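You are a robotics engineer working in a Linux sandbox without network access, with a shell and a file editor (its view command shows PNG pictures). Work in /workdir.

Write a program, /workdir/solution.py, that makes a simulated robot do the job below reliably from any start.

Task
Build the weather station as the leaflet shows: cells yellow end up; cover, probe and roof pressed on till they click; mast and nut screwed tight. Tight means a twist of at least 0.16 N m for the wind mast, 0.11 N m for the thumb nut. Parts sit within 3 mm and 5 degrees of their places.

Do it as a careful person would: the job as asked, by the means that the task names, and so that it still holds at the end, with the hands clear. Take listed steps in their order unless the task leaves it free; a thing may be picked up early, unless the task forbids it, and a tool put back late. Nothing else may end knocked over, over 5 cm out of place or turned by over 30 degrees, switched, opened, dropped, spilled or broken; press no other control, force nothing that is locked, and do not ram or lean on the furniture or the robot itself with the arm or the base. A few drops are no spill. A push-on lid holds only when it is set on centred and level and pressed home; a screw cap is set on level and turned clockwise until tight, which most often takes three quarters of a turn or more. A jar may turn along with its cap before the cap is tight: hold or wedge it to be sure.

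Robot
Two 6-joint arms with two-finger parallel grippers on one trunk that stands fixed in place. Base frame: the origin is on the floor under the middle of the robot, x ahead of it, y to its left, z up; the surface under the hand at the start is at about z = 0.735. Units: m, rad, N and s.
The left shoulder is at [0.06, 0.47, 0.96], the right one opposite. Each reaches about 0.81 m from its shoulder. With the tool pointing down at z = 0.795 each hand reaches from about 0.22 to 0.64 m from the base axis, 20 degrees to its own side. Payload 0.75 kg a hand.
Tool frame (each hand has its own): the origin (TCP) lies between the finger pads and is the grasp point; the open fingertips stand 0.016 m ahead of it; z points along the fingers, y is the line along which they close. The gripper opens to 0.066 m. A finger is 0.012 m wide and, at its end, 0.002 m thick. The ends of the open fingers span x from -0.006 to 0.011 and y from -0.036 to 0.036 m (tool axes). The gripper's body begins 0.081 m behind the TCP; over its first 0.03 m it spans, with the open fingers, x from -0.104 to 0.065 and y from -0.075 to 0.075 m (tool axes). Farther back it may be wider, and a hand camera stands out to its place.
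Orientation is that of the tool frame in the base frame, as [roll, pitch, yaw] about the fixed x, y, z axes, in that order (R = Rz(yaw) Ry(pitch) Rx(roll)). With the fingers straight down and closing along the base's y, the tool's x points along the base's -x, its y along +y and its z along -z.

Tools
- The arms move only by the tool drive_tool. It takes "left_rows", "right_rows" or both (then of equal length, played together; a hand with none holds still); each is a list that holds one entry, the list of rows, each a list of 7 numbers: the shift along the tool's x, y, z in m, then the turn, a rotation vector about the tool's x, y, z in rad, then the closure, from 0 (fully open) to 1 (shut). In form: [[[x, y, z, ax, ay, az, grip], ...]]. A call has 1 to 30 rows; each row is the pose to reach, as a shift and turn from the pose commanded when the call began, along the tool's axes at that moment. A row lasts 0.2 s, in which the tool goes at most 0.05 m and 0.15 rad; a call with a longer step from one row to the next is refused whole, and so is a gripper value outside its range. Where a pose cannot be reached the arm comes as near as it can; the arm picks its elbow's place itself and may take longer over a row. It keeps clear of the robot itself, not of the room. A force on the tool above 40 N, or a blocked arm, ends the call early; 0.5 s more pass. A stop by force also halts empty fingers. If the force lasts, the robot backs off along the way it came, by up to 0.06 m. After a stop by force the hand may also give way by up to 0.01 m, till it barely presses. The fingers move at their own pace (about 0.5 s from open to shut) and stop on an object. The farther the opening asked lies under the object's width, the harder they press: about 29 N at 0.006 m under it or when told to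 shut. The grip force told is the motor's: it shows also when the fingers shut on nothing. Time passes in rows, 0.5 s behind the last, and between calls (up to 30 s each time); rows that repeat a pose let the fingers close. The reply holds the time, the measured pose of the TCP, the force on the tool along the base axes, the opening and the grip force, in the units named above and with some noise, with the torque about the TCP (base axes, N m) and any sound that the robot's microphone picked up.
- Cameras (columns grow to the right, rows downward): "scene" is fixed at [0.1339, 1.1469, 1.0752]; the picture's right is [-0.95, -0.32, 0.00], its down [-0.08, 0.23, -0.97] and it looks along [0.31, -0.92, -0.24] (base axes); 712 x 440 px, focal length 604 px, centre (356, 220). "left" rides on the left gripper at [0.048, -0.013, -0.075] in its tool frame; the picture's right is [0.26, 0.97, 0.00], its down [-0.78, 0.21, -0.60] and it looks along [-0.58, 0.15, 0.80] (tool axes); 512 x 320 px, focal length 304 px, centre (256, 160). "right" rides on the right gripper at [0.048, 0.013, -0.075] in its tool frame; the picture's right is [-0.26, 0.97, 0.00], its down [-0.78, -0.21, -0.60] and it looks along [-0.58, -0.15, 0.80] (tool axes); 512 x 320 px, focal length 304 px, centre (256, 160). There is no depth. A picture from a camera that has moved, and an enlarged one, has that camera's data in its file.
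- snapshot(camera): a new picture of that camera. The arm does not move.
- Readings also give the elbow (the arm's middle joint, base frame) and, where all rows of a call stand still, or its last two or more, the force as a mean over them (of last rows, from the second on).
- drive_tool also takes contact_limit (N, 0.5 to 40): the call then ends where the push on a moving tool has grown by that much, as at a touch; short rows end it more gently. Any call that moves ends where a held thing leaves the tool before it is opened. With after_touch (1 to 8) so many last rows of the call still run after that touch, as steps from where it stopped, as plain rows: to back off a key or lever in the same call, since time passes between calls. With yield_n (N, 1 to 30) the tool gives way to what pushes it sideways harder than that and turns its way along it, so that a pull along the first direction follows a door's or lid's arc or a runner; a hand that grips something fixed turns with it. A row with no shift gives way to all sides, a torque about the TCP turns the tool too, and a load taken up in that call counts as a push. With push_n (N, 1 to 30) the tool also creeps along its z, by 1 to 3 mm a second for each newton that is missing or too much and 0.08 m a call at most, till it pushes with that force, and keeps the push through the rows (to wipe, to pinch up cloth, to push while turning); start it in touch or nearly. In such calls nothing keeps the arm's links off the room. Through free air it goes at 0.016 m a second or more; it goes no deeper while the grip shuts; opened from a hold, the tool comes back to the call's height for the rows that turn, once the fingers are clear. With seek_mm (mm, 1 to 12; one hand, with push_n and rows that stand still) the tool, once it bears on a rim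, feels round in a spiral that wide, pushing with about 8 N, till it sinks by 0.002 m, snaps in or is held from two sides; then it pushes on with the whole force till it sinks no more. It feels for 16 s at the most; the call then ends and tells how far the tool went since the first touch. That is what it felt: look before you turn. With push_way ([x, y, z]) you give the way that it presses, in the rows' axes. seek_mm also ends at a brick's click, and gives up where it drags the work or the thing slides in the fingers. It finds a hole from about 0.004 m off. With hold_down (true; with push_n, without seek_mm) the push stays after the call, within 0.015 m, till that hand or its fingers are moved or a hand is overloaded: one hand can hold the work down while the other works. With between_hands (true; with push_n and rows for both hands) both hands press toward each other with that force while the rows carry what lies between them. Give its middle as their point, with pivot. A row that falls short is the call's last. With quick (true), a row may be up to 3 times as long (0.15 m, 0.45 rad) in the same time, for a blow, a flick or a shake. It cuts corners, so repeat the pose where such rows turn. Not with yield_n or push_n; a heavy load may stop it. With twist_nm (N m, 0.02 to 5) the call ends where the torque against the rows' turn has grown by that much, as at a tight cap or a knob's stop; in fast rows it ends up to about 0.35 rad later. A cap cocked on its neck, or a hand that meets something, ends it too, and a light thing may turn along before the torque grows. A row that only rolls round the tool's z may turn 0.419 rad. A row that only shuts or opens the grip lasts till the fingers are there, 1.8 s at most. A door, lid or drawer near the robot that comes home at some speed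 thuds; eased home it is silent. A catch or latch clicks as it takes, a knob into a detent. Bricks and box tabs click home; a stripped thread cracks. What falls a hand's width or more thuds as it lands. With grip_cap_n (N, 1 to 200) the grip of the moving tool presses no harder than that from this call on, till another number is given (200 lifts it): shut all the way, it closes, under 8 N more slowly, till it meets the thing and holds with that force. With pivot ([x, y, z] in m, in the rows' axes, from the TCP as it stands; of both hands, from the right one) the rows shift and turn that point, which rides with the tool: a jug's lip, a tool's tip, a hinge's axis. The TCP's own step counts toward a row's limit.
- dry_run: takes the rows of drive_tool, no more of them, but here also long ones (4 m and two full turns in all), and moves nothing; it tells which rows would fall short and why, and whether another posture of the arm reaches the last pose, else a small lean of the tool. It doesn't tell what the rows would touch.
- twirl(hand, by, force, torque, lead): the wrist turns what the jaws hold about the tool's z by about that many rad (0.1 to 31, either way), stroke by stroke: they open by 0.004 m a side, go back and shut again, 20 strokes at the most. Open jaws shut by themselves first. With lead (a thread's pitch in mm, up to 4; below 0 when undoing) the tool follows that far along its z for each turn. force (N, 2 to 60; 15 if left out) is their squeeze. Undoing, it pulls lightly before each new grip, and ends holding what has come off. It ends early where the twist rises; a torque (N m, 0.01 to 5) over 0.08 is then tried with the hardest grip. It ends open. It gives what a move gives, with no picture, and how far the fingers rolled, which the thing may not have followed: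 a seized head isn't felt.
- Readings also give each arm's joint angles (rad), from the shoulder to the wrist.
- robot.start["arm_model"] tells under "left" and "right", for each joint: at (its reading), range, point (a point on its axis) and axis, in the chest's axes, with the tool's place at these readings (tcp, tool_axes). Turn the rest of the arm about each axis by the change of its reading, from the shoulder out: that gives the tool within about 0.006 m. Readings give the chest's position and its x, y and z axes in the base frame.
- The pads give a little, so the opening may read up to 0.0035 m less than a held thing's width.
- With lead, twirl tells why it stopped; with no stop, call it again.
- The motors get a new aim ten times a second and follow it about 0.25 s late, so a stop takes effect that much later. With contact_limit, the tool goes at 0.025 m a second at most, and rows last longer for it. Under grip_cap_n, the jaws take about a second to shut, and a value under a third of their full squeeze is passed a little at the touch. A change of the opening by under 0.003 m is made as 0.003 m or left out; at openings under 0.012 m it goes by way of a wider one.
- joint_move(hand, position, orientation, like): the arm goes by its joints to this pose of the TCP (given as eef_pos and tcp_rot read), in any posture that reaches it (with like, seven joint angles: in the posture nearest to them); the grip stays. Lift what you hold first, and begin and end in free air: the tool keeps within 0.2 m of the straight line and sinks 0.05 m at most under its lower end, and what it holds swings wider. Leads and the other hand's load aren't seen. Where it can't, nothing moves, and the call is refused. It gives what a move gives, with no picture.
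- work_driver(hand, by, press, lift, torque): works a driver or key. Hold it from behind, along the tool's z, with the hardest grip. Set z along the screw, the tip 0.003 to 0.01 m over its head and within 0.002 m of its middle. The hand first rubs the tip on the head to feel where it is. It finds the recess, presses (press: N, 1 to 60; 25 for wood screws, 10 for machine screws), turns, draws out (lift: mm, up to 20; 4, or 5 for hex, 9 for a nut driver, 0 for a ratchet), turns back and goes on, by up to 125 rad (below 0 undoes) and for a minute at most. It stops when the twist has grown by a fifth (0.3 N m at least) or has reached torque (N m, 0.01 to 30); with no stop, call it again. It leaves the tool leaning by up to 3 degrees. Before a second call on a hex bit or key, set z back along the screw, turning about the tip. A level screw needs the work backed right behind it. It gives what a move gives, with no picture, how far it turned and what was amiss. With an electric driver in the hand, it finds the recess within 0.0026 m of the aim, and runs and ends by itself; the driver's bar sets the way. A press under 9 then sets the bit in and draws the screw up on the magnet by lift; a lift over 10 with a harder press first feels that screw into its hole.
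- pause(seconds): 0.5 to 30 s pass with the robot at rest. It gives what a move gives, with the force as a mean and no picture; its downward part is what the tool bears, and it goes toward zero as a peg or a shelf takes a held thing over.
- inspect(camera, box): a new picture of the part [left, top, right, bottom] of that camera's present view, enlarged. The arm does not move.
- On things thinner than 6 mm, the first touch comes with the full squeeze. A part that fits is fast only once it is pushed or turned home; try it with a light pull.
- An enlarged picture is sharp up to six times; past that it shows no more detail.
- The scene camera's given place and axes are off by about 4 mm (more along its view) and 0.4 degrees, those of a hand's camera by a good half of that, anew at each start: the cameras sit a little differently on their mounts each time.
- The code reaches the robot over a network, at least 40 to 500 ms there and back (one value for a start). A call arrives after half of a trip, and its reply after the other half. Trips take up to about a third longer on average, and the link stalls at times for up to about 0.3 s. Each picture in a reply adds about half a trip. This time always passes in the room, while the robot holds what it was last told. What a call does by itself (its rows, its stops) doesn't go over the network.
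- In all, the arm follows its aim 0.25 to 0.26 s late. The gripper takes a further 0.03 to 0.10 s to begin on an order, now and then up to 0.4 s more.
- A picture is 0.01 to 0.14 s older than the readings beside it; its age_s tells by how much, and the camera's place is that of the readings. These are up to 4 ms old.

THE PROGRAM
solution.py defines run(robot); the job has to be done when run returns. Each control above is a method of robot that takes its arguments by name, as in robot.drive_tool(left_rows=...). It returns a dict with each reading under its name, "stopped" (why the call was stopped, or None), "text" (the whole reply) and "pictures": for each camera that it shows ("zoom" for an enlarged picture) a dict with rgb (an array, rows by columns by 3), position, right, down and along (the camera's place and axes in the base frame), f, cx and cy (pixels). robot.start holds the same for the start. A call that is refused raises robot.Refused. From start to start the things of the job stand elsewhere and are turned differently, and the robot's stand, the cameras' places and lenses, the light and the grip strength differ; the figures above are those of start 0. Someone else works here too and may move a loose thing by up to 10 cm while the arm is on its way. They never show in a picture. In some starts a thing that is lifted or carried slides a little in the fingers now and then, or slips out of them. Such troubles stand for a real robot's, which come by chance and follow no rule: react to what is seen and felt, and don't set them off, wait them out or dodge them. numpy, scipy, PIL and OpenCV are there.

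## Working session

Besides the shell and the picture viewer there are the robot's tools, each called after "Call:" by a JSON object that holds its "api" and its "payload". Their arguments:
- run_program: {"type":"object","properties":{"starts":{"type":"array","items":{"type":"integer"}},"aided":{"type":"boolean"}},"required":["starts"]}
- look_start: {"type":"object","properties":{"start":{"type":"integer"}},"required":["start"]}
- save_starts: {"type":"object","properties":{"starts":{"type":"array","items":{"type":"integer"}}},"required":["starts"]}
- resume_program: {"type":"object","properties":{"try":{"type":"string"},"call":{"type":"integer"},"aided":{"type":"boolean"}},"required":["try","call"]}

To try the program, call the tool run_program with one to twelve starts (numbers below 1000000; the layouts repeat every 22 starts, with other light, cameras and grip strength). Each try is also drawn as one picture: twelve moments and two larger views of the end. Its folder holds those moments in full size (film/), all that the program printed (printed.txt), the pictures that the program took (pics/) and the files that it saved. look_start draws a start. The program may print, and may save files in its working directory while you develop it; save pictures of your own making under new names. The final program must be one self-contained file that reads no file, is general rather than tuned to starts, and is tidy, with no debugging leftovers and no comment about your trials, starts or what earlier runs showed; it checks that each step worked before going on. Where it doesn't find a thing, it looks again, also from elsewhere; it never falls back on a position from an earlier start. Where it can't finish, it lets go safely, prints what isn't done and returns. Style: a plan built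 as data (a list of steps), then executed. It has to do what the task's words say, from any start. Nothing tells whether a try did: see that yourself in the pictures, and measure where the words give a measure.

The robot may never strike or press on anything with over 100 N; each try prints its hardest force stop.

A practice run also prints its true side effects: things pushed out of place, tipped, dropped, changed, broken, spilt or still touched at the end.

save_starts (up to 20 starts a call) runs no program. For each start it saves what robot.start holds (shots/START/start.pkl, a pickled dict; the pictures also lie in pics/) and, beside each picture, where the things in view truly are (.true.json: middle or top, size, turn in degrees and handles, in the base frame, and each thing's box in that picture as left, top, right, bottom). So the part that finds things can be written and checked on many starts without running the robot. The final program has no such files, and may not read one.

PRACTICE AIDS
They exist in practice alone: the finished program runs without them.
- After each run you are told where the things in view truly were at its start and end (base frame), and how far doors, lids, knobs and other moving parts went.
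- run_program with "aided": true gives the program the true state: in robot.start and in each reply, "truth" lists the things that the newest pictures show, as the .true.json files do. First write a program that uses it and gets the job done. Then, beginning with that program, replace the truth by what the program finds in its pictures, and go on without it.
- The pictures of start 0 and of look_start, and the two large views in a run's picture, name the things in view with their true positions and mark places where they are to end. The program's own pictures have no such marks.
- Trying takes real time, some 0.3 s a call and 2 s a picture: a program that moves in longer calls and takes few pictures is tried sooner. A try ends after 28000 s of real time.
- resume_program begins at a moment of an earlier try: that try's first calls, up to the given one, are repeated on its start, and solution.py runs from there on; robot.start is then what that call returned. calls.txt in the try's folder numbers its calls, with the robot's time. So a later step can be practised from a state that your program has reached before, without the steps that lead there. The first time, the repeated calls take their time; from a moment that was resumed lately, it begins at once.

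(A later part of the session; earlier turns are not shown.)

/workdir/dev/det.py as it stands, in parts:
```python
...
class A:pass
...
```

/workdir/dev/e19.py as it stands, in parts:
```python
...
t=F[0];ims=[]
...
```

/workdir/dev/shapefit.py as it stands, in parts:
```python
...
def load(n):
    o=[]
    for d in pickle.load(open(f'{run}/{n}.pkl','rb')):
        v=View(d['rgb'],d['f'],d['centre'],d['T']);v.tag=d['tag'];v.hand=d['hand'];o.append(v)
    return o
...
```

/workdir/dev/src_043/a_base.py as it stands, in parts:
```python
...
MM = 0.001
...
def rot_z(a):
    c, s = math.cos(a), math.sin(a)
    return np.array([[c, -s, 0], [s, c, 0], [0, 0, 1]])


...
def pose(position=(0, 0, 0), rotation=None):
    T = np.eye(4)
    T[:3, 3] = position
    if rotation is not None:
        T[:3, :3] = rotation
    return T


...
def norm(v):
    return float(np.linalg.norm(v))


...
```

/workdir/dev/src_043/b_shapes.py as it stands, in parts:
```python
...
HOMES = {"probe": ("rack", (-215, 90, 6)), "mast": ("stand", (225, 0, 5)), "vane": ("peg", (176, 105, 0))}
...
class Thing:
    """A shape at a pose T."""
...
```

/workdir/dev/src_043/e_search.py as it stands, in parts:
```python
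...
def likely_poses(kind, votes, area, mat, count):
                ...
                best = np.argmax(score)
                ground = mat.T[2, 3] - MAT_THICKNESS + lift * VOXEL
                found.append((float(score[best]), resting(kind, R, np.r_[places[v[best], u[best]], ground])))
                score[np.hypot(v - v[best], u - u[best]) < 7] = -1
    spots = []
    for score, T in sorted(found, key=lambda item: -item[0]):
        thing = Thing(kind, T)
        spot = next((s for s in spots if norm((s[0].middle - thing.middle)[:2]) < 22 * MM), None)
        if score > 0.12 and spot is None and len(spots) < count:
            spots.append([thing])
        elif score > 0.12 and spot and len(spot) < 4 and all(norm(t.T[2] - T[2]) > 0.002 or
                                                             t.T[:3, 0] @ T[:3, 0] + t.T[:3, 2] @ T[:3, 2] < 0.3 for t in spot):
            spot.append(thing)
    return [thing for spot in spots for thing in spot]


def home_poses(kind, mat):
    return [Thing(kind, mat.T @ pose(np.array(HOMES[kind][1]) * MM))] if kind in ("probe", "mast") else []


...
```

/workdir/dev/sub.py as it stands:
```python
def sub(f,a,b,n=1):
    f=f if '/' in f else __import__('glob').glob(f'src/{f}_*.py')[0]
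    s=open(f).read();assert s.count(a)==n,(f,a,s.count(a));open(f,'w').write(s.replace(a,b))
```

```bash
cd /workdir && cat src/h_grasp.py src/g_room.py; cat dev/e19.py dev/e20.py dev/e21.py dev/lib.py dev/sub.py
```

```text
# ------------------------------------------------------------ choosing grasps

PAD = np.array([3.5, 0, 9]) * MM        # the point between the pads that is set on a part's axis
TIP_HEIGHT, BACK_OFF, LIFT, JAW_PLAY, REGRASP_COST = 2 * MM, 45 * MM, 30 * MM, 12 * MM, 3.0
WIDEST_SWEEP, LEAST_BEND, TOP_GAP = 125 * DEG, 0.66, 4
TILTS = (0, 10, 20, 28, 35, 40, 44, 48, 51, 54, 57, 61, 66, 73, 80, 90, 100)
# Where a part may be held: the jaws' span and the height of the fingers' lowest corner on it (mm),
# and, if it is not round there, the azimuth from which the hand comes.  With no span, shut fingers press on it.
GRIPS = {
    "cell": [(14, 36, None)], "cover": [(28, 35.5, 0), (46.6, 35.5, 90)], "probe": [(13.6, 56, None)],
    "louvre": [(52, 2, None)], "roof": [(52, 2, None)], "tube": [(34, 42, None)], "funnel": [(52, 21, None)],
    "mast": [(18, 70, None)], "rotor": [(21.6, 20, None)], "ring": [(22, 2, None)], "vane": [(22, 14, None)],
    "nut": [(26, 2.5, None)], "mast collar": [(27.6, 13, None)],
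    "temp socket": [(29.6, 28.5, None)], "rain socket": [(42.8, 31, None)],
} | {f"{kind} top": [(0, SHAPES[kind].height / MM + TOP_GAP, None)] for kind in ("cell", "cover", "probe", "roof")}
SOCKETS = {"temp socket": TEMP * MM, "rain socket": RAIN * MM}
# The same for lying parts, with heights from their axis; then the place along that axis,
# and whether the jaws close on the part's ends.
LYING_GRIPS = {
    "cell": [(14, -5, None, 24, False), (47.6, -5, None, 23.8, True)],
    "cover": [(46.6, 0, 90, 27, False), (28, 6, 0, 27, False), (54.2, 3, 90, 27.1, True), (54.2, 13, 0, 27.1, True)],
    "probe": [(13.6, -4.8, None, 36, False)], "tube": [(34, -7, None, 35, False)],
    "mast": [(18, -6, None, 60, False), (18, -6, None, 80, False)],
}


@dataclass(frozen=True)
class Style:
    """A way to hold a part, whatever its turn about its own axis; lengths in mm."""
    tilt: float
    roll: float
    span: float
    low: float
    azimuth: float
    along: float = None
    endwise: bool = False

    @property
    def opening(self):
        return min(self.span * MM + JAW_PLAY, FULL_OPENING) if self.span else 0.0

    def grip(self):
        """The hand's pose in the part's frame, at azimuth zero."""
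        height = self.low + 5.3 * abs(math.sin(self.tilt)) + 6 * abs(math.cos(self.tilt))
        grip = pose((0, 0, height * MM), pointing(0, self.tilt, self.roll)) @ pose(-PAD)
        if self.along is None:
            return grip
        return pose((0, 0, self.along * MM), rot_y(90 * DEG) @ rot_z(90 * DEG * self.endwise)) @ grip

    @property
    def azimuths(self):
        if self.azimuth is None:
            return np.arange(0, 1 if self.endwise else 360, 7.5) * DEG
        return self.azimuth * DEG + np.array([0, math.pi])


@functools.cache
def styles(spot):
    ways = list(itertools.product(TILTS, GRIPS[spot]))
    ways += itertools.product(range(-56, 57, 7), LYING_GRIPS.get(spot, ()))
    return [Style(tilt * DEG, roll, *grip) for tilt, grip in ways for roll in (0, math.pi)]


@functools.cache
def grips(spot):
    """All poses of the hand in a part's frame, and the number of each one's style."""
    found = [(pose((SOCKETS.get(spot, 0), 0, 0), rot_z(azimuth)) @ style.grip, number)
             for number, style in enumerate(styles(spot)) for azimuth in style.azimuths]
    return tuple(np.array(column) for column in zip(*found))


@dataclass
class Hold:
    """A hand's pose in a part's frame, and the shift along its own axes by which it gets clear of the part."""
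    cost: float
    arm: Arm = None
    style: Style = None
    grip: np.ndarray = None
    away: np.ndarray = None


def strain(q):
    """A cost that grows toward the joints' limits and the singular postures."""
    room = np.maximum(np.minimum(q - JOINT_LOW, JOINT_HIGH - q), 0)
    return np.exp(-room / [0.1, 0.1, 0.17, 0.1, 0.13, 0.1]) @ [1.5, 1.5, 4, 1.5, 3, 1.5]


def ground_lift(hands, openings, mat):
    """How far each of these poses has to be raised to keep the fingertips off the ground."""
    tips = np.vstack([piece.points for piece in hand_shape(0).solids[:2]])
    outward = np.repeat([[0, 0.5, 0], [0, -0.5, 0]], len(tips) // 2, 0)
    tips = np.concatenate([tips + outward * (openings - less)[:, None, None] for less in (0, JAW_PLAY)], 1)
    heights = heights_over_ground(tips @ hands[:, :3, :3].transpose(0, 2, 1) + hands[:, None, :3, 3], mat)
    return np.maximum(TIP_HEIGHT - heights.min(1), 0)


class Site:
    """A pose at which a part is taken or set down, with the best hold there for each arm and style.

    `rise` is the way straight up from there, and `end` a pose to which the part is turned before it is let go.
    With `spins`, the part may come to stand there turned any way about its axis.  `spot` names other GRIPS
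    than the part's usual ones.
    """

    def __init__(self, thing, rooms, rise=LIFT, end=None, spins=False, spot=None):
        self.thing, self.rooms, self.rise, self.spins = thing, rooms, rise, spins
        self.end = thing.T if end is None else end
        self.sweep = round(norm(difference(thing.T, self.end)[3:]), 3)
        self.styles, self.holds = styles(spot or thing.kind), {}
        T, (local, numbers) = thing.T, grips(spot or thing.kind)
        hands = (T if thing.kind in ("cover", "base") else T @ pose(rotation=rot_z(heading(T[2, :2])))) @ local
        level = (np.abs(hands[:, 2, 1]) < 0.3) & (hands[:, 2, 2] < -0.25)
        self.hands, self.numbers = hands[level], numbers[level]
        self.costs = np.full((len(rooms), len(self.styles)), math.inf)      # too low, until checked
        for row, arm in zip(self.costs, rooms):
            costs, numbers, *_ = self.options(arm, self.hands, self.numbers)
            np.minimum.at(row, numbers, costs)

    def swept(self, hands, share=1.0):
        return between(self.thing.T, self.end, share) @ inv(self.thing.T) @ hands

    def options(self, arm, hands, numbers):
        """The holds within the arm's range: costs, style numbers, poses, ways out and the joint angles passed."""
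        near = arm.in_range(arm.joints(hands))
        hands, numbers = hands[near], numbers[near]
        opening, fuss = np.array([(s.opening, 0.3 * bool(s.roll) + s.endwise) for s in self.styles])[numbers].T
        lift = ground_lift(hands, opening, self.rooms[arm].mat)
        hands = shifted(hands, lift[:, None] * UP)
        last, found = self.swept(hands), []
        poses = [hands, shifted(hands, UP * self.rise), shifted(hands, UP * self.rise / 2)]
        poses += [self.swept(hands, 0.5), last] if self.sweep else []
        slant = 2 * (hands[:, 2, 2] + 1) + (hands[:, 2, 1] / 0.2) ** 2 + fuss
        for back, up, extra in ((BACK_OFF, 0, 0), (0, LIFT, 0.3), (1.7 * BACK_OFF, 0, 0.4)):
            away = up * UP - back * last[:, :3, 2]
            paths = arm.joints(np.stack(poses + [shifted(last, away / 2), shifted(last, away)], 1))
            good = arm.in_range(paths).all(1) & (np.ptp(paths, axis=1).max(1) < 1 + 2 * self.sweep) & (lift < 5 * MM)
            idle = np.clip(1 - (paths[:, 2, 1] - paths[:, 1, 1]) / (0.25 * self.rise), 0, 3)    # a shoulder at rest sticks
            costs = slant + extra + idle + (strain(paths[:, 0]) + strain(paths).max(1)) / 2
            away = np.einsum("ni,nij->nj", away, last[:, :3, :3])
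            found.append([column[good] for column in (costs, numbers, hands, away, paths)])
        return [np.concatenate(column) for column in zip(*found)]

    def fits(self, hand, style, away):
        """Whether the fingers can get to the part and close on it without meeting the rest of it."""
        tests = [(1, 0.0, 4 * MM)]
        if not (self.spins and self.thing.kind in ("rotor", "vane")):
            tests += [(0, (style.span + 4) * MM, 0.2 * MM)] + [(share, style.opening, 2 * MM) for share in (0, 0.3, 0.6)]
        return all(hand_shape(round(width / MM)).distance(
            apply(inv(hand @ pose(share * away)) @ self.thing.T, self.thing.shape.skin)).min() > margin
            for share, width, margin in tests)

    def best(self, arm, style, hands):
        """The cheapest hold, among these poses of the hand, that is within reach and clear."""
        room, best = self.rooms[arm], Hold(math.inf)
        options = zip(*self.options(arm, hands, np.full(len(hands), self.styles.index(style))))
        for cost, _, hand, away, path in sorted(options, key=lambda option: option[0]):
            spare = 10 * MM if cost < best.cost else 0
            for q in path:
                spare = room.spare(q, style.opening, spare, low=True) if spare > 0 else 0
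            cost += 2.5 * (1 - spare / (10 * MM)) ** 2
            if spare > 0 and cost < best.cost and self.fits(hand, style, away) \
                    and room.spare(path[-1], 0, 3 * MM) >= 3 * MM:
                best = Hold(cost, arm, style, inv(self.thing.T) @ hand, away)
        return best

    def check(self, key):
        """Works out one entry of the costs in full; tells whether that was still to do."""
        if key in self.holds:
            return False
        side, number = divmod(key, len(self.styles))
        self.holds[key] = self.best(list(self.rooms)[side], self.styles[number], self.hands[self.numbers == number])
        self.costs.flat[key] = self.holds[key].cost
        return True


def cheapest_way(start, goal, stages):
    """The cheapest way to carry a part to its goal, if need be by way of stages: its cost and its legs.

    A leg is the hold that takes the part, and the site that it goes to.
    """
    sites = [start, goal] + stages
    while True:
        costs = np.array([site.costs.ravel() for site in sites])
        rests = [np.where(np.arange(len(sites)) == 1, 0, math.inf)]
        for _ in range(3):
            via = (costs + (costs + rests[-1][:, None]).min(0)).min(1) + REGRASP_COST
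            rests.append(np.r_[math.inf, 0, via[2:]])
        here, legs, total = 0, [], (costs[0] + costs + rests[-1][:, None]).min()
        while here != 1 and total < math.inf:
            following, key = divmod(int(np.argmin(costs[here] + costs + rests.pop()[:, None])), costs.shape[1])
            legs.append((sites[here], sites[following], key))
            here = following
        ends = [(site, key) for *pair, key in legs for site in pair]
        if not any(site.check(key) for site, key in ends[:1] + ends[::-1]):
            return total, [(a.holds[key], b) for a, b, key in legs]


def first_leg(start, goal, stages):
    cost, legs = cheapest_way(start, goal, [])
    if cost > REGRASP_COST + 2:
        cost, legs = cheapest_way(start, goal, stages())
    if not legs:
        raise Trouble(f"no hand can bring the {start.thing.kind} to its place")
    return legs[0]


def best_hold(site):
    _, legs = cheapest_way(site, site, [])
    if not legs:
        raise Trouble(f"no hand can get at the {site.thing.kind}")
    return legs[0][0]


def widest_sweep(site):
    """The hold from which a hand can go farthest round a standing part, and the two ends of that way."""
    step, axis, ways = 3 * DEG, site.thing.T[:3, 3], []

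    def longest(free):
        labels, count = ndimage.label(free)
        return max((np.flatnonzero(labels == k + 1) for k in range(count)), key=len, default=np.zeros(0, int))

    def worth(style, run):
        return min(len(run) * step, WIDEST_SWEEP) - 0.5 * style.tilt - 0.2 * bool(style.roll)

    for arm, style in itertools.product(site.rooms, site.styles):
        azimuths = heading(axis - arm.shoulder) + np.arange(-30, 31) * step
        hands = np.array([pose(axis, rot_z(azimuth)) for azimuth in azimuths]) @ style.grip
        qs = arm.joints(hands)
        free = arm.in_range(qs) & (strain(qs) < 1.6) & (qs[:, 2] > LEAST_BEND)
        free &= np.abs(np.gradient(qs, axis=0)).max(1) < 3 * step
        if style.along is None and style.tilt < 70 * DEG:
            ways.append((worth(style, longest(free)), arm, style, hands, qs, free))
    best = -math.inf, None
    for bound, arm, style, hands, qs, free in sorted(ways, key=lambda way: -way[0]):
        if bound > best[0]:
            run = longest([ok and site.rooms[arm].spare(q, style.opening, 2 * MM) >= 2 * MM for ok, q in zip(free, qs)])
            if len(run) > 3 and worth(style, run) > best[0]:
                for k in run[len(run) // 2], run[-2], run[1]:
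                    hold = site.best(arm, style, hands[k:k + 1])
                    if hold.arm:
                        best = worth(style, run), (hold, *np.clip((run[[-1, 0]] - k) * step, -WIDEST_SWEEP, WIDEST_SWEEP))
                        break
    if best[1] is None:
        raise Trouble(f"no hand can turn the {site.thing.kind}")
    return best[1]


# ------------------------------------------------------------- keeping clear

# How far the fingertips, finger roots and parts of the gripper's body keep off things.
HAND_MARGINS = np.array([1.2, 1.2, 4, 4, 7, 9, 7, 4]) * MM
TRAVEL_MARGIN, ARM_MARGIN, CUBE = 16 * MM, 22 * MM, 30 * MM
TRUNK = Shape(block("black", (0, 220), (-700, 700), (735, 850)),
              *[lathe("black", (140, 850), (140, 930), at=(60, y, 0), sides=12) for y in (470, -470)])


class Room:
    """What one arm has to keep clear of: points on things, and the ground under them."""

    def __init__(self, arm, mat, things, other=None):
        self.arm, self.mat = arm, mat
        x, y = mat.shape.points[:, :2].max(0)
        corners = np.array([(x, y, 0), (-x, y, 0), (-x, -y, 0), (x, -y, 0), (x, y, 0)])
        rim = np.vstack([np.linspace(a, b, 200) for a, b in zip(corners, corners[1:])])
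        clouds = [(apply(mat.T, rim), 0), (TRUNK.skin, 0)] + [(apply(t.T, t.shape.skin), 0) for t in things]
        clouds += [(apply(t.T, t.shape.skin[::4]), ARM_MARGIN) for t in (other.body() if other else ())]
        self.points = np.vstack([points for points, _ in clouds])
        self.padding = np.concatenate([np.full(len(points), padding) for points, padding in clouds])
        cubes = np.floor(self.points / CUBE).astype(int)
        _, first, number = np.unique(cubes @ [1, 1000, 1000000], return_index=True, return_inverse=True)
        self.centres = (cubes[first] + 0.5) * CUBE
        self.members = np.split(np.argsort(number), np.cumsum(np.bincount(number))[:-1])
        self.reaches = np.array([0.87 * CUBE + self.padding[m].max() for m in self.members])

    def gap(self, piece, T, horizon, ground=True):
        """How far a solid is from everything, up to the horizon."""
        normals = T[:3, :3] @ piece.planes[:, :3].T
        offsets = piece.planes[:, 3] - T[:3, 3] @ normals
        gap = min(horizon, heights_over_ground(apply(T, piece.points), self.mat).min()) if ground else horizon
        near = np.flatnonzero(np.linalg.norm(self.centres - apply(T, piece.middle), axis=1)
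                              < piece.radius + self.reaches + gap)
        near = near[(self.centres[near] @ normals + offsets).max(1) < self.reaches[near] + gap]
        if len(near):
            index = np.concatenate([self.members[k] for k in near])
            gap = min(gap, ((self.points[index] @ normals + offsets).max(1) - self.padding[index]).min())
        return gap

    def spare(self, q, width, enough, load=None, grip=None, low=False, least=0.0):
        """The room that hand, forearm and load have beyond their margins; exact between `least` and `enough`.

        With `low`, the fingertips may come down to the ground.
        """
        T, (elbow, wrist, _) = self.arm.hand_at(q), arm_points(self.arm.shoulder, q)
        solids = [(piece, T, margin) for piece, margin in zip(hand_shape(round(width / MM)).solids, HAND_MARGINS)]
        solids.append((LIMB.solids[0], limb(elbow, wrist).T, 10 * MM))
        solids += [(piece, T @ grip, 0.0) for piece in (load.shape.solids if load else ())]
        for k, (piece, place, margin) in enumerate(solids):
            enough = min(enough, self.gap(piece, place, enough + margin + 1e-9, k > 1 or not low) - margin)
            if enough < least:
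                break
        return enough

    def route(self, goal, chance):
        """Joint waypoints from where the arm is to the goal, or None."""
        arm, start = self.arm, self.arm.q
        spare = lambda q, least: self.spare(q, arm.width, TRAVEL_MARGIN, arm.load, arm.grip, least=least)
        ends = [(arm.hand_at(q)[:3, 3], spare(q, -math.inf) - 3 * MM) for q in (start, goal)]

        def clear(q):
            ways = [(room, norm(arm.hand_at(q)[:3, 3] - end)) for end, room in ends]
            need = min(TRAVEL_MARGIN - 1e-6, *(max(room + 0.12 * way, min(room + 0.5 * (way - LIFT), 0)) for room, way in ways))
            return spare(q, need) >= need

        def joined(a, b):
            count = 2 + int(np.abs(b - a) @ [0.7, 0.7, 0.5, 0.15, 0.2, 0.1] / 0.02)
            shares = np.linspace(0, 1, count + 1)[1:-1]
            return all(clear(a + share * (b - a)) for share in sorted(shares, key=lambda s: (s * 4.1) % 1))

        def raised(q):
            T = arm.hand_at(q)
            lifts = [UP * up - T[:3, 2] * back for up, back in ((0.04, 0), (0.03, 0.04), (0.09, 0.03), (0.15, 0.06))]
            return [arm.joints(shifted(T, lift)) for lift in lifts]

        def drawn_in():
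            hands = [arm.hand_at(q) for q in (start, goal)]
            top = max(T[2, 3] for T in hands) + 0.015
            return [arm.joints(shifted(T, (-back, 0, top - T[2, 3]))) for back in (0.09, 0.13) for T in hands if arm.load]

        def random_vias():
            for _ in range(60):
                q = start + chance.uniform(0, 1) * (goal - start) + chance.normal(0, 0.25, 6)
                T = arm.hand_at(q)
                T[2, 3] = chance.uniform(0.92, 1.15)
                yield arm.joints(T)

        if joined(start, goal):
            return [goal]
        trees = [[start]], [[goal]]
        for via in itertools.chain(drawn_in(), raised(start), raised(goal), random_vias()):
            if not (arm.in_range(via) and clear(via)):
                continue
            links = [next((path + [via] for path in tree[:12] if joined(path[-1], via)), None) for tree in trees]
            if all(links):
                return links[0][1:] + links[1][-2::-1]
            for tree, link in zip(trees, links):
                tree += [link] if link else []
        return None
exec(open('dev/lib.py').read())
run,n=sys.argv[1:3];kinds=sys.argv[3:]
b=load(f'runs/{run}/ck{n}.pkl');V,_,_=kept(f'runs/{run}/survey{n}.pkl')
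_rate=rate
def rate(t,views,mat,scene):
    T0=t.T;m0=t.middle;c0=colouring(t,best_views(t,views,7),scene);r=_rate(t,views,mat,scene)
    print(t.kind,mm(m0),f'lean {lean(T0)/DEG:.0f} yaw {heading(T0[:3,0])/DEG:.0f} col {c0:.2f} ->',mm(t.middle),f'lean {lean(t.T)/DEG:.0f} col {colouring(t,best_views(t,views,7),scene):.2f} r {r:.2f}');return r
F=search(collections.Counter(kinds),V,b.mat,b.things(*[t for t in b.loose if t.kind in kinds]))
t=F[0];ims=[]
for v in best_views(t,V,7):
    im=overlay(v,[t],b.things());u=v.project(t.middle).astype(int);u=np.clip(u,70,v.size-70)
    ims.append(cv2.resize(im[u[1]-70:u[1]+70,u[0]-70:u[0]+70],(250,250),interpolation=cv2.INTER_CUBIC))
Image.fromarray(np.hstack(ims)).save('pics/a.png')
exec(open('dev/lib.py').read())
def warm(t,v,P):
    px=v.project(apply(t.T,P));r,g,b=np.log(v.colours(px[None])[0]+6).T;return np.median(r-b)
def cue(t,v,z):
    disc=np.vstack([circle(r*MM,z,12) for r in(3,6,9,11)])
    return np.array([unit(v.eye-apply(t.T,[0,0,z]))@t.T[:3,2],warm(t,v,disc)-warm(t,v,circle(15*MM,z,60)),warm(t,v,disc)-warm(t,v,disc*[1,1,0]+[0,0,.035]),warm(t,v,disc)-warm(t,v,disc*[1,1,0.3]+[0,0,.035*.7])])
for f in sorted(glob.glob('runs/043*62/o*look_tube.pkl'))+sorted(glob.glob('runs/043*62/o*pre_tube.pkl')):
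    V,ths,S=kept(f);print(f[5:16],*[cue(ths[0],v,z) for v in V for z in(0,.07)])
for f in sorted(glob.glob('runs/0[34]*/o*done_tube.pkl')):
    V,ths,S=kept(f);print(f[5:16],*[cue(ths[0],v,.07) for v in V])
print()
for f in sorted(glob.glob('runs/043*62/o*hover_funnel.pkl'))[::4]:
    V,ths,S=kept(f);print(f[5:16],*[cue(ths[1],v,.07) for v in V[:2]])
exec(open('dev/lib.py').read())
def cue(t,v,z):
    pts=t.shape.points;foot=pts[pts[:,2]<1e-4];foot=foot[np.argsort(np.arctan2(foot[:,1],foot[:,0]))]
    half=pts[:,:2].max(0);u=circle(1,0,48)[:,:2]
    if t.kind=='cover': u=u/np.abs(u).max(1,keepdims=True)
    P=np.array([np.c_[u*(half-i*MM),np.full(len(u),z)] for i in(1.8,5.5)]);px=v.project(apply(t.T,P))
    if not v.shows(px).all(): return None
    rim,inner=np.log(v.colours(px)+6);d=rim-inner
    return np.array([np.median(d[:,2]),np.mean(d[:,2]),np.median(d[:,2]-d[:,0])])
for kind,fs in(('cover',sorted(glob.glob('runs/0[34]*/o*look_cover.pkl'))),('tube',sorted(glob.glob('runs/0[34]*/o*done_tube.pkl'))+sorted(glob.glob('runs/043*62/o*look_tube.pkl'))+sorted(glob.glob('runs/043*62/o*hover_funnel.pkl'))[::2])):
  R=[]
  for f in fs:
    V,ths,S=kept(f);t=[x for x in ths if x.kind==kind][0]
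    for v in V[:2]:
        for sign,z in((1,0.),(-1,t.shape.height)):
            fa=-sign*unit(v.eye-apply(t.T,[0,0,z]))@t.T[:3,2];c=cue(t,v,z)
            if fa>.35 and c is not None: R.append((c,fa,f))
  for k in range(3): print(kind,k,' '.join(f"{c[k]:.2f}{'*'*('start62' in f)}" for c,fa,f in sorted(R,key=lambda r:r[0][k])))
import sys,glob,pickle,time;sys.path.insert(0,'dev')
from PIL import ImageDraw
from sheet import *
for f in sorted(glob.glob('src/*.py')):exec(compile(open(f).read(),f,'exec'))
exec(compile(open('dev/harness.py').read(),'harness','exec'))
def draw(v,ths,scene=None,g=.6): return overlay(v,ths,scene or ths,g)
def kind_of(t): return t['name'].split()[-1]
def load(p): return restore(pickle.load(open(p,'rb')),None)
def layout(st):
    b=load('runs/013_start1/ck83.pkl')
    if st in(1,3): return load(f'runs/013_start{st}/ck83.pkl')
    V,m,bs,tr=pickle.load(open(f'dev/v{st}.pkl','rb'));b.mat.T=m;b.base.T=bs
    for f in b.fixtures:f.T=m
    b.loose=[Thing(k,T) for k,T in pickle.load(open(f'dev/f{st}.pkl','rb'))];return b
def kept(p):
    vs,ts,n=pickle.load(open(p,'rb'));V=[]
    for png,f,c,T,free,g in vs:
        v=View(cv2.imdecode(png,1),f,c,T);v.free=np.unpackbits(free)[:v.free.size].reshape(v.free.shape)>0;v.gain=g;V.append(v)
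    S=[Thing(k,T,hand_shape(abs(w)) if k=='hand' else LIMB if k=='limb' else None) for k,T,w in ts];return V,S[:n],S
class A:pass
def stream(p):
    with open(p,'rb') as f:
        while f.peek(1):yield pickle.load(f)
def sub(f,a,b,n=1):
    f=f if '/' in f else __import__('glob').glob(f'src/{f}_*.py')[0]
    s=open(f).read();assert s.count(a)==n,(f,a,s.count(a));open(f,'w').write(s.replace(a,b))
```

```bash
cd /workdir && cat src/c_fit.py dev/harness.py dev/t_full.py dev/x_common.py dev/build.py
```

```text
# ------------------------------------------------------- pictures and fitting

FIXED = 1e-6        # the spread of what a fit is to leave as it is


def sigmoid(x):
    return 0.5 + 0.5 * np.tanh(0.5 * x)


def likeness(rgb, colour):
    """How much balanced pixels look like a colour of the kit, from 0 to 1."""
    r, g, b = np.moveaxis(np.log(rgb + 6.0), -1, 0)
    light, warm = np.log(rgb.mean(-1) + 6.0), r - b
    if colour == "blue":
        return sigmoid((-warm - 0.35) / 0.09)
    if colour == "red":
        return sigmoid((r - g - 0.60) / 0.07)
    if colour == "yellow":
        return sigmoid((g - b - 0.58) / 0.07) * sigmoid((0.42 - (r - g)) / 0.05)
    if colour == "mat":
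        return sigmoid((r - g - 0.23) / 0.02) * sigmoid((0.5 - (r - g)) / 0.04) * sigmoid((warm - 0.5) / 0.05)
    if colour == "black":
        return sigmoid((math.log(68) - light) / 0.16) * sigmoid((0.5 - warm) / 0.1)
    if colour == "shade":
        return np.full(light.shape, 0.6)
    plain = sigmoid((0.21 - warm) / 0.05) * sigmoid((warm + 0.4) / 0.06)
    if colour == "white":
        return plain * sigmoid((light - math.log(115)) / 0.2)
    return plain * sigmoid((light - math.log(66)) / 0.16)


def contrast_cues(rgb, colour):
    """Measures that fall by about 1 where a part of this colour gives way to its background."""
    r, g, b = np.moveaxis(np.log(rgb + 6.0), -1, 0)
    light, warm = np.log(rgb.mean(-1) + 6.0), r - b
    return np.array({"blue": [-warm / 0.3], "red": [(r - g) / 0.25], "yellow": [(g - b) / 0.25],
                     "black": [-(light + 0.6 * warm) / 0.5], "shade": [-light / 0.25],
                     "white": [-abs(warm) / 0.15, light / 0.4], "grey": [-abs(warm) / 0.2, light / 0.7],
                     "mat": [(r - g) / 0.12, -light / 0.4]}[colour])


class View:
    """A picture with its camera's pose, and the mask of what no hand hides."""

    def __init__(self, rgb, f, centre, T, arm=None, q=None):
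        self.rgb, self.f, self.centre, self.T = np.asarray(rgb), f, np.asarray(centre, float), T
        self.arm, self.q = arm, q
        self.size = np.array(self.rgb.shape[1::-1])
        self.free = np.ones(self.rgb.shape[:2], bool)
        self.gain = np.ones(3, np.float32)

    @property
    def eye(self):
        return self.T[:3, 3]

    def project(self, points):
        local = (np.asarray(points) - self.T[:3, 3]) @ self.T[:3, :3]
        return local[..., :2] / np.maximum(local[..., 2:], 0.004) * self.f + self.centre

    def rays(self, pixels):
        return np.c_[(pixels - self.centre) / self.f, np.ones(len(pixels))] @ self.T[:3, :3].T

    def depth(self, points):
        return (np.asarray(points) - self.T[:3, 3]) @ self.T[:3, 2]

    def may_show(self, thing):
        depth = self.depth(thing.middle)
        return depth > 0.03 and (np.abs(self.project(thing.middle) - self.size / 2)
                                 < self.size / 2 + 1.3 * thing.shape.radius * self.f / depth).all()

    def shows(self, pixels):
        """Whether pixels lie in the picture, clear of the hands."""
        inside = ((pixels >= 1) & (pixels < self.size - 1)).all(-1)
        u, v = np.moveaxis(np.clip(pixels, 0, self.size - 1).astype(int), -1, 0)
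        return inside & self.free[v, u]

    def colours(self, pixels):
        """The balanced colours at a two-dimensional array of pixels."""
        return cv2.remap(self.rgb, (pixels - 0.5).astype(np.float32), None, cv2.INTER_LINEAR,
                         borderMode=cv2.BORDER_REPLICATE) * self.gain

    def cover(self, point_sets, grow=0):
        """The mask of the pixels that these convex point sets cover."""
        mask = np.zeros(self.free.shape, np.uint8)
        for points in point_sets:
            if self.depth(points).max() > 0.01:
                corners = np.clip(self.project(points) - 0.5, -30000, 30000) * 16
                cv2.fillConvexPoly(mask, cv2.convexHull(corners.astype(np.int32)), 1, shift=4)
        if grow:
            return cv2.distanceTransform(1 - mask, cv2.DIST_L2, 3) <= grow
        return mask > 0


def in_line(eye, thing, others):
    """The (piece, pose) pairs of other things that show close to this thing, as seen from a point."""
    sight, found = thing.middle - eye, []

    def close(middle, radius):
        offset = middle - eye
        angle = math.acos(max(-1.0, min(1.0, unit(offset) @ unit(sight))))
        return angle < 1.1 * (radius / norm(offset) + thing.shape.radius / norm(sight))

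    def carries_camera(other):
        return other.kind == "hand" and other.shape.distance(apply(inv(other.T), eye)) < 12 * MM

    for other in others:
        if other is not thing and close(other.middle, other.shape.radius) and not carries_camera(other):
            found += [(p, other.T) for p in other.shape.solids if close(apply(other.T, p.middle), p.radius)]
    return found


def outline(view, thing, around, count=90):
    """Points on the thing's visible contours: places, outward normals, piece numbers."""
    eye, shape, found = view.eye, thing.shape, []
    spacing = np.clip(6 * shape.radius * view.f / view.depth(thing.middle) / count, 2, 14)
    for number, piece in enumerate(shape.pieces):
        points = apply(thing.T, piece.points)
        if piece.facing is not None and unit(eye - points[0]) @ thing.T[:3, :3] @ piece.facing < 0.3:
            continue
        pixels = view.project(points)
        first = cv2.convexHull(pixels.astype(np.float32), returnPoints=False)[:, 0]
        second = np.roll(first, -1)
        sides = pixels[second] - pixels[first]
        lengths = np.linalg.norm(sides, axis=1) + 1e-9
        ends = np.cumsum(lengths)
        along = np.arange(spacing / 2, ends[-1], spacing)
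        k = np.searchsorted(ends, along)
        share = (1 - (ends[k] - along) / lengths[k])[:, None]
        found.append(np.c_[points[first[k]] * (1 - share) + points[second[k]] * share,
                           sides[k][:, ::-1] * [1, -1] / lengths[k, None], np.full(len(k), number)])
    found = np.vstack(found)
    found = found[view.shows(view.project(found[:, :3]))]
    places, normals, numbers = found[:, :3], found[:, 3:5], found[:, 5].astype(int)
    colours = np.array([p.colour for p in shape.pieces])[numbers]
    depth = view.depth(places)
    rays = view.rays(view.project(places) + normals * np.maximum(1.0, 0.3 * MM * view.f / depth)[:, None])
    visible = np.ones(len(places), bool)
    for piece, T in [(p, thing.T) for p in shape.solids] + around:
        entry = piece.entry((eye - T[:3, 3]) @ T[:3, :3], rays @ T[:3, :3])
        visible &= (entry > depth - 1.5 * MM) & ~(np.isfinite(entry) & (colours == piece.colour))
    return places[visible], normals[visible], numbers[visible]


def edge_profiles(view, pixels, normals, colours, reach):
    """Samples along each normal: offsets in pixels, the picture's slope, and the strength of edges of that colour."""
    step, side = max(0.5, reach / 12), 4
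    count = math.ceil(reach / step) + side + 1
    offsets = np.arange(-count, count + 1) * step
    line = pixels[:, None] + offsets[None, :, None] * normals[:, None]
    across = normals[:, None, ::-1] * [1, -1] * step
    rgb = sum(view.colours(line + k * across) for k in (-1.5, 0, 1.5)) / 3
    level = np.sqrt(rgb + 8.0)
    level = np.concatenate([level, 1.5 * (level[..., :1] - level[..., 2:])], -1)
    slope = np.linalg.norm(ndimage.gaussian_filter1d(level, 1.0, axis=1, order=1), axis=2)
    fitting = np.full(slope.shape, 0.6)
    for colour in set(colours) - {"steel"}:
        smooth = ndimage.uniform_filter1d(rgb[colours == colour], 3, axis=1)
        cue, like = contrast_cues(smooth, colour), likeness(smooth, colour)
        drop = (np.roll(cue, side - 1, 2) - np.roll(cue, 1 - side, 2)).max(0).clip(0, 1)
        fitting[colours == colour] = drop * (0.35 + 0.65 * np.roll(like, side - 1, 1)) \
            * (1 - 0.7 * np.roll(like, 1 - side, 1))
    peak = (slope >= np.roll(slope, 1, 1)) & (slope >= np.roll(slope, -1, 1)) & (np.abs(offsets) <= reach)
    clear = ndimage.minimum_filter1d(view.shows(line), 2 * side - 1, axis=1)
    return offsets, slope, slope / (slope + 0.25) * fitting * peak * clear


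def find_edges(view, pixels, normals, colours, reach):
    """Searches along each normal for the edge of that colour: offsets in pixels, and weights."""
    offsets, slope, strength = edge_profiles(view, pixels, normals, colours, reach)
    best = np.argmax(strength * np.exp(-0.5 * (offsets / reach) ** 2), 1).clip(1, len(offsets) - 2)
    rows = np.arange(len(best))
    a, b, c = (slope[rows, best + k] for k in (-1, 0, 1))
    fine = np.clip(0.5 * (a - c) / np.minimum(a - 2 * b + c, -1e-6), -0.5, 0.5)
    weight = strength[rows, best]
    return offsets[best] + fine * (offsets[1] - offsets[0]), np.where(weight > 0.08, weight, 0.0)


def contours(view, thing, scene):
    """A thing's contour points in a picture: places, normals, colours, and the pixels to a metre there."""
    places, normals, numbers = outline(view, thing, in_line(view.eye, thing, scene))
    colours = np.array([p.colour for p in thing.shape.pieces])[numbers]
    return places, normals, colours, view.f / view.depth(thing.middle)


def rough_slip(view, things, scene, reach):
    """The shift of a whole picture, in metres, that lays these things' contours best on its edges."""
    steps = np.linspace(-reach, reach, 31)
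    slips = np.array([slip for slip in itertools.product(steps, steps) if norm(slip) <= reach])
    votes = np.ones(len(slips))
    for places, normals, colours, scale in (contours(view, thing, scene) for thing in things if view.may_show(thing)):
        if len(places) >= 4:
            offsets, _, strength = edge_profiles(view, view.project(places), normals, colours, reach * scale)
            strength = ndimage.gaussian_filter1d(strength, 0.8 * MM * scale / (offsets[1] - offsets[0]), axis=1)
            votes += sum(np.interp(slips @ normal * scale, offsets, row) for normal, row in zip(normals, strength))
    return slips[np.argmax(votes * (1 - 0.25 * (slips ** 2).sum(1) / reach ** 2))]


def belief(thing, shift=FIXED, turn=FIXED, axes=np.eye(3)):
    """A prior for fit(): the present pose, with its spread along and about the given axes."""
    frame = np.kron(np.eye(2), axes)
    spread = np.r_[np.broadcast_to(shift, 3), np.broadcast_to(turn, 3)]
    return thing.T.copy(), frame @ np.diag(spread ** -2.0) @ frame.T


def fit(beliefs, views, scene=(), reaches=(3, 2, 1.2, 0.8), wobble=0.4 * MM, riders=(), roam=0.0):
    """Moves things until their contours lie on the pictures' edges.

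    `beliefs` maps each thing to its prior, `reaches` are the search widths in mm,
    and each picture may shift as a whole by about `wobble`.  The `riders` move with
    the first thing and lend it their contours.  Returns, for each thing, the share
    of its contour points that found an edge, and their number.

    With `roam`, each picture's shift is first sought that far, and it keeps its shift afterwards.
    """
    things = list(beliefs)
    scene = things + [t for t in scene if t not in beliefs]
    members = list(enumerate(things)) + [(0, rider) for rider in riders]
    size, slips = 6 * len(things) + 2 * len(views), np.zeros((len(views), 2))
    if roam:
        slips += [rough_slip(view, things + list(riders), scene, roam) for view in views]
    for reach in np.array(reaches) * MM:
        terms = []
        for (i, thing), (j, view) in itertools.product(members, enumerate(views)):
            if not view.may_show(thing):
                continue
            places, normals, colours, scale = contours(view, thing, scene)
            if len(places) < 4:
                continue
            pixels, wide = view.project(places), max(reach * scale, 1.6)
            offsets, weights = find_edges(view, pixels + slips[j] * scale, normals, colours, wide)
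            back = np.c_[normals, -((pixels - view.centre) * normals).sum(1) / view.f] @ view.T[:3, :3].T
            back *= (view.f / view.depth(places))[:, None]
            J = np.zeros((len(places), size))
            J[:, 6 * i:6 * i + 6] = np.c_[back, np.cross(places - things[i].middle, back)]
            J[:, size - 2 * len(views) + 2 * j:][:, :2] = normals * scale
            noise = math.hypot(0.3, 0.08 * MM * scale) * math.sqrt(max(1.0, len(places) / 12))
            terms.append((i, J, offsets, weights / noise ** 2, max(0.25 * wide, 0.6), scale))
        H0, g0 = np.zeros((size, size)), np.zeros(size)
        for i, thing in enumerate(things):
            T, stiffness = beliefs[thing]
            centre = pose(thing.shape.middle)
            H0[6 * i:6 * i + 6, 6 * i:6 * i + 6] = stiffness
            g0[6 * i:6 * i + 6] = stiffness @ difference(thing.T @ centre, T @ centre)
        rest = np.arange(6 * len(things), size)
        H0[rest, rest], g0[rest] = wobble ** -2, -slips.ravel() * wobble ** -2
        step = np.zeros(size)
        for soft in (4, 2, 1, 1, 1):
            H, g = H0.copy(), g0.copy()
            for _, J, offsets, weights, width, _ in terms:
                w = weights / (1 + ((offsets - J @ step) / (soft * width)) ** 2) ** 2
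                H, g = H + J.T * w @ J, g + J.T * w @ offsets
            step = np.linalg.solve(H, g)
        for i, thing in members[::-1]:
            thing.T = shifted(turned(thing.T, step[6 * i + 3:6 * i + 6], things[i].middle), step[6 * i:6 * i + 3])
        slips += step[rest].reshape(-1, 2)
    for view, slip in zip(views, slips) if roam else ():
        view.T = view.T @ pose((*-slip, 0))
    support = {}
    for i, thing in enumerate(things):
        hits = [(weights > 0) & (np.abs(offsets - J @ step) < max(0.9, 0.45 * MM * scale))
                for k, J, offsets, weights, _, scale in terms if k == i]
        hits = np.concatenate(hits) if hits else np.zeros(1, bool)
        support[thing] = float(hits.mean()), int(hits.sum())
    return support


# ==== dev harness
import pickle,base64,time,sys,zlib,traceback
from PIL import Image
np.set_printoptions(suppress=True,precision=2,linewidth=200)
WANT=collections.Counter(cell=2,cover=1,probe=1,louvre=4,roof=1,tube=1,funnel=1,mast=1,rotor=1,ring=1,vane=1,nut=1)
class Proxy:
    def __init__(s,robot,n=0): s._r=robot;s.n=n;s.clock=0;s.start=robot.start;s.Refused=robot.Refused;s.log=open('log.txt','w',buffering=1)
    def __getattr__(s,name):
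        f=getattr(s._r,name)
        def call(**k):
            s.n+=1;r=s.last=f(**k);s.clock=r.get('clock',s.clock)
            if name not in('snapshot','inspect'):
                extra=[l for l in r['text'].split('\n') if not l.startswith(('clock','left_','right_','chest','left joints','right joints','stops so far'))]
                o={a:b for a,b in k.items() if not a.endswith('_rows')}
                if extra or r.get('stopped'): say(f'  [{s.n}] {o}',r.get('stopped'),' | '.join(extra)[:400])
            return r
        return call
PX=None
def say(*a):
    t=' '.join(f'{x:.2f}' if isinstance(x,float) else str(x) for x in a)
    if PX: PX.log.write(t+'\n')
    else: print(t)
note=say
def mm(v): return np.round(np.asarray(v)*1e3,1)
def d6(A,B): d=difference(A,B);return f'{mm(d[:3])}mm {np.round(d[3:]/DEG,1)}deg'
def state(b):
    ths=[b.mat,b.base]+b.fixtures+b.built+b.loose
    ix=lambda t:None if t is None else ths.index(t)
    return dict(things=[(t.kind,t.T,{k:v for k,v in t.__dict__.items() if k not in('kind','T','shape')}) for t in ths],fix=[ix(t) for t in b.fixtures],built=[ix(t) for t in b.built],loose=[ix(t) for t in b.loose],
      arms=[{k:(ix(v) if k=='load' else v) for k,v in a.__dict__.items() if k not in('robot','other','engaged')} for a in b.arms],n=PX.n if PX else 0)
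def restore(s,robot,cls=None):
    cls=cls or globals().get('Builder',Bench);b=cls.__new__(cls);ths=[Thing(k,T) for k,T,_ in s['things']]
    for t,(_,_,e) in zip(ths,s['things']): t.__dict__.update(e)
    b.mat,b.base=ths[:2];b.fixtures,b.built,b.loose=[[ths[i] for i in s[k]] for k in('fix','built','loose')];b.chance=np.random.default_rng(0);b.arms=[]
    for d in s['arms']:
        a=Arm.__new__(Arm);a.clicked=a.adrift=False;a.engaged=None;a.drift=99;a.__dict__.update(d);a.adopt(np.r_[a.errors,np.zeros(17)][:17]);a.robot=robot;a.load=None if d['load'] is None else ths[d['load']];b.arms.append(a)
    b.arms[0].other,b.arms[1].other=b.arms[::-1];b.placed=None;b.swings=[];b.swings_left=3;b.passes=0;b.fast=b.upset=b.stale=False;b.surveyed=True;b.mishaps=(Trouble,robot.Refused) if robot else Trouble
    return b
def checkpoint(b,tag=''):
    pickle.dump(state(b),open(f'ck{PX.n}.pkl','wb'));say(f'== checkpoint {PX.n} {tag} real={time.time()-T0:.0f} cpu={time.process_time():.0f} sim={PX.clock:.0f}')
T0=time.time()
def overlay(v,ths,scene,g=.65):
    im=(255*(np.clip(v.rgb*v.gain,0,255)/255.)**g).astype(np.uint8)
    for th in ths:
        if v.depth(th.middle)<.03:continue
        P,N,I=outline(v,th,in_line(v.eye,th,scene),70 if th.kind!='base' else 300)
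        for u in v.project(P): cv2.circle(im,(int(u[0]*16-8),int(u[1]*16-8)),14,(0,255,0) if th is ths[0] else (255,0,255),-1,shift=4)
    return im
def keep(tag,views,ths,scene):
    ims=[cv2.resize(overlay(v,ths,scene),(640,400),interpolation=cv2.INTER_AREA) for v in views]
    Image.fromarray(np.hstack(ims)).save(f'o{PX.n:04d}_{tag}.jpg',quality=88)
    pickle.dump(([(cv2.imencode('.png',v.rgb)[1],v.f,v.centre,v.T,np.packbits(v.free),v.gain) for v in views],[(t.kind,t.T,round(t.shape.solids[0].points[:,1].min()*2e3) if t.kind=='hand' else None) for t in ths+[t for t in scene if t not in ths]],len(ths)),open(f'o{PX.n:04d}_{tag}.pkl','wb'))
def begin(robot):
    global PX
    if CK:
        s=pickle.loads(zlib.decompress(base64.b64decode(CK)));PX=Proxy(robot,s['n']);b=restore(s,PX)
        for a in b.arms:
            old=a.read;a.take(robot.start);say('resumed',a.name,d6(old,a.read),mm(a.width))
            if not a.load: a.rebase()
        return b
    PX=Proxy(robot);return Builder(PX)
MOTION=[];WAYS=[]
_play=Arm.play
def _logged(self,aims,**o):
    r=_play(self,aims,**o)
    with open('motion.pkl','ab') as f:pickle.dump((PX.n,self.name,self.shoulder,self.aim,self.read,self.force,self.torque,self.width),f)
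    return r
Arm.play=_logged
def run(robot): drive(robot,PLAN)
import os
START=int(os.getcwd().split('start')[-1]) if 'start' in os.getcwd() else -1
_stock=Bench.take_stock
def _kept_stock(self,wanted):
    _stock(self,wanted);checkpoint(self,'stock')
Bench.take_stock=_kept_stock
def drive(robot,steps):
    b=begin(robot)
    try:
        for step in steps:
            say('#### step',PLAN.index(step),step.part)
            if not b.carry_out(step): say('GAVE UP',step.part);print('GAVE UP',step.part);break
            checkpoint(b,'done '+step.part)
        else: say('ALL DONE');print('ALL DONE')
        b.withdraw(step)
    except Exception: say(traceback.format_exc());print(traceback.format_exc()[-600:])
_survey=Bench.survey
def _kept_survey(self):
    V=_survey(self)
    if self.base: pickle.dump(([(cv2.imencode('.png',v.rgb)[1],v.f,v.centre,v.T,np.packbits(v.free),v.gain) for v in V],[],0),open(f'survey{PX.n}.pkl','wb'))
    return V
Bench.survey=_kept_survey
DROPS={}
_carry=Builder.carry;_dice=np.random.default_rng(max(START,0))
def _clumsy(self,arm,sites):
    if DROPS.get(arm.load.kind) and sites[0].rise!=LIFT:
        DROPS[arm.load.kind]-=1;play=arm.play;share=_dice.uniform(.15,.85)
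        arm.play=lambda aims:play(aims[:max(1,int(len(aims)*share))])
        try:_carry(self,arm,sites)
        finally: del arm.play
        arm.bias[:]=0;say('FORCED DROP',share,mm(arm.load.T[:3,3]));arm.open_to(arm.engaged.style.opening);arm.open_to(arm.engaged.style.opening);raise Trouble('dropped')
    return _carry(self,arm,sites)
Builder.carry=_clumsy
# usage: build.py tail.py [checkpoint.pkl]   |  build.py final
import sys,glob,base64,zlib
s=''.join(open(f).read() for f in sorted(glob.glob('src/*.py')))
if sys.argv[1]!='final':
    ck=base64.b64encode(zlib.compress(open(sys.argv[2],'rb').read())).decode() if len(sys.argv)>2 else ''
    s+=open('dev/harness.py').read()+open('dev/x_common.py').read()+f'CK={ck!r}\n'+open(sys.argv[1]).read()
compile(s,'solution.py','exec');open('solution.py','w').write(s);print(len(s.splitlines()),'lines')
```

```bash
cd /workdir && export OMP_NUM_THREADS=1 OPENBLAS_NUM_THREADS=1 && python3 - <<'E'
exec(open('dev/sub.py').read())
sub('e','''        if score > 0.12 and spot is None and len(spots) < count:
            spots.append([thing])
        elif score > 0.12 and spot and len(spot) < 4 and all(norm(t.T[2] - T[2]) > 0.002 or
                                                             t.T[:3, 0] @ T[:3, 0] + t.T[:3, 2] @ T[:3, 2] < 0.3 for t in spot):
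            spot.append(thing)
''','''        alike = [t.T for t in spot or () if norm(t.T[2] - T[2]) < 0.002]      # these rest the same way
        if score > 0.12 and spot is None and len(spots) < count:
            spots.append([thing])
        elif score > 0.12 and spot and len(spot) < 7 and len(alike) < 2 \\
                and all(A[:3, 0] @ T[:3, 0] + A[:3, 2] @ T[:3, 2] < 0.3 for A in alike):
            spot.append(thing)
''')
sub('e','''    return [Thing(kind, mat.T @ pose(np.array(HOMES[kind][1]) * MM))] if kind in ("probe", "mast") else []
''','''    turns = (0, math.pi) if kind == "vane" else (0,) if kind in HOMES else ()
    return [Thing(kind, mat.T @ pose(np.array(HOMES[kind][1]) * MM, rot_z(turn))) for turn in turns]
''')
E
python3 - <<'E'
import glob,json
for f in sorted(glob.glob('/workdir/shots/*/pics/*scene*.true.json'))[:25]:
    d=json.load(open(f))
    L=d if isinstance(d,list) else d.get('things',d)
    print(f.split('/')[3],[(t['name'][-8:],t.get('turn') or t.get('turn_deg') or {k:v for k,v in t.items() if 'turn' in k or 'yaw' in k}) for t in L if 'vane' in t['name']])
E
(time python3 dev/e19.py 043_start61 1809 vane) 2>&1 | tail -12; ls runs/043_start60/survey* runs/043_start48/survey*; cat dev/det.py
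```

```text
0 [('ind vane', {'yaw': -90.0})]
1 [('ind vane', {'yaw': -178.0})]
10 [('ind vane', {'yaw': -90.0})]
11 [('ind vane', {'yaw': 66.0})]
12 [('ind vane', {'yaw': -90.0})]
13 [('ind vane', {'yaw': -90.0})]
14 [('ind vane', {'yaw': -90.0})]
15 [('ind vane', {'yaw': -12.0})]
16 [('ind vane', {'yaw': -90.0})]
17 [('ind vane', {'yaw': -90.0})]
18 [('ind vane', {'yaw': -90.0})]
19 [('ind vane', {'yaw': -90.0})]
2 [('ind vane', {'yaw': -10.0})]
3 [('ind vane', {'yaw': -90.0})]
4 [('ind vane', {'yaw': 86.0})]
5 [('ind vane', {'yaw': 81.0})]
6 [('ind vane', {'yaw': -117.0})]
7 [('ind vane', {'yaw': -90.0})]
8 [('ind vane', {'yaw': 79.0})]
9 [('ind vane', {'yaw': 124.0})]
vane [ 652.1 -119.9  763.8] lean 0 yaw -90 col 0.49 -> [ 652.9 -114.7  764.2] lean 2 col 0.48 r 0.28
vane [ 652.1 -130.2  763.7] lean 0 yaw 90 col 0.86 -> [ 652.6 -124.8  763.9] lean 2 col 0.94 r 0.74

real	0m3.414s
user	0m3.207s
sys	0m0.122s
runs/043_start48/survey1096.pkl
runs/043_start48/survey1191.pkl
runs/043_start48/survey194.pkl
runs/043_start48/survey318.pkl
runs/043_start48/survey625.pkl
runs/043_start60/survey1137.pkl
runs/043_start60/survey1229.pkl
runs/043_start60/survey1319.pkl
runs/043_start60/survey1409.pkl
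runs/043_start60/survey1500.pkl
exec(open('dev/lib.py').read())
class A:pass
WANT=dict(cell=2,cover=1,probe=1,louvre=4,roof=1,tube=1,funnel=1,mast=1,rotor=1,ring=1,vane=1,nut=1)
for st in sys.argv[1:]:
    V,m,b,tr=pickle.load(open(f'dev/v{st}.pkl','rb'));mat=Thing('mat',m);base=Thing('base',b);t0=time.time()
    F=search(WANT,V,mat,[base]+[Thing(k,m) for k in HOLDERS+['leaflet']])
    mm=[t['centre'] for t in tr if t['name']=='wind mast'][0];W=pose([mm[0],mm[1]+.225,.744],rot_z(-math.pi/2))@inv(m)
    out=[]
    for t in F:
        if t.rating>.6 and t.T[2,2]>.99 and t.kind not in("mast","probe"):continue
        c=apply(W,apply(t.T,[-.005,0,.02]) if t.kind in('vane',) else apply(t.T,[0,0,t.shape.height/2]));cs=[x for x in tr if kind_of(x)==t.kind];x=min(cs,key=lambda x:norm(x['centre']-c)) if cs else None
        out.append(f"{t.kind}:{t.rating:.2f} "+(f"{'' if norm(c-x['centre'])<.003 or t.kind=='rotor' else np.round((c-x['centre'])*1e3).astype(int)}{'' if abs(lean(t.T)/DEG-x['tilt'])<4 else (round(lean(t.T)/DEG),x['tilt'])}" if x else f'?{c}'))
    print(st,len(F),'%.0fs'%(time.time()-t0),'missing',[k for k in WANT if sum(t.kind==k for t in F)<WANT[k]],'\n  '+' | '.join(out))
    pickle.dump([(t.kind,t.T) for t in F],open(f'dev/f{st}.pkl','wb'))
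```

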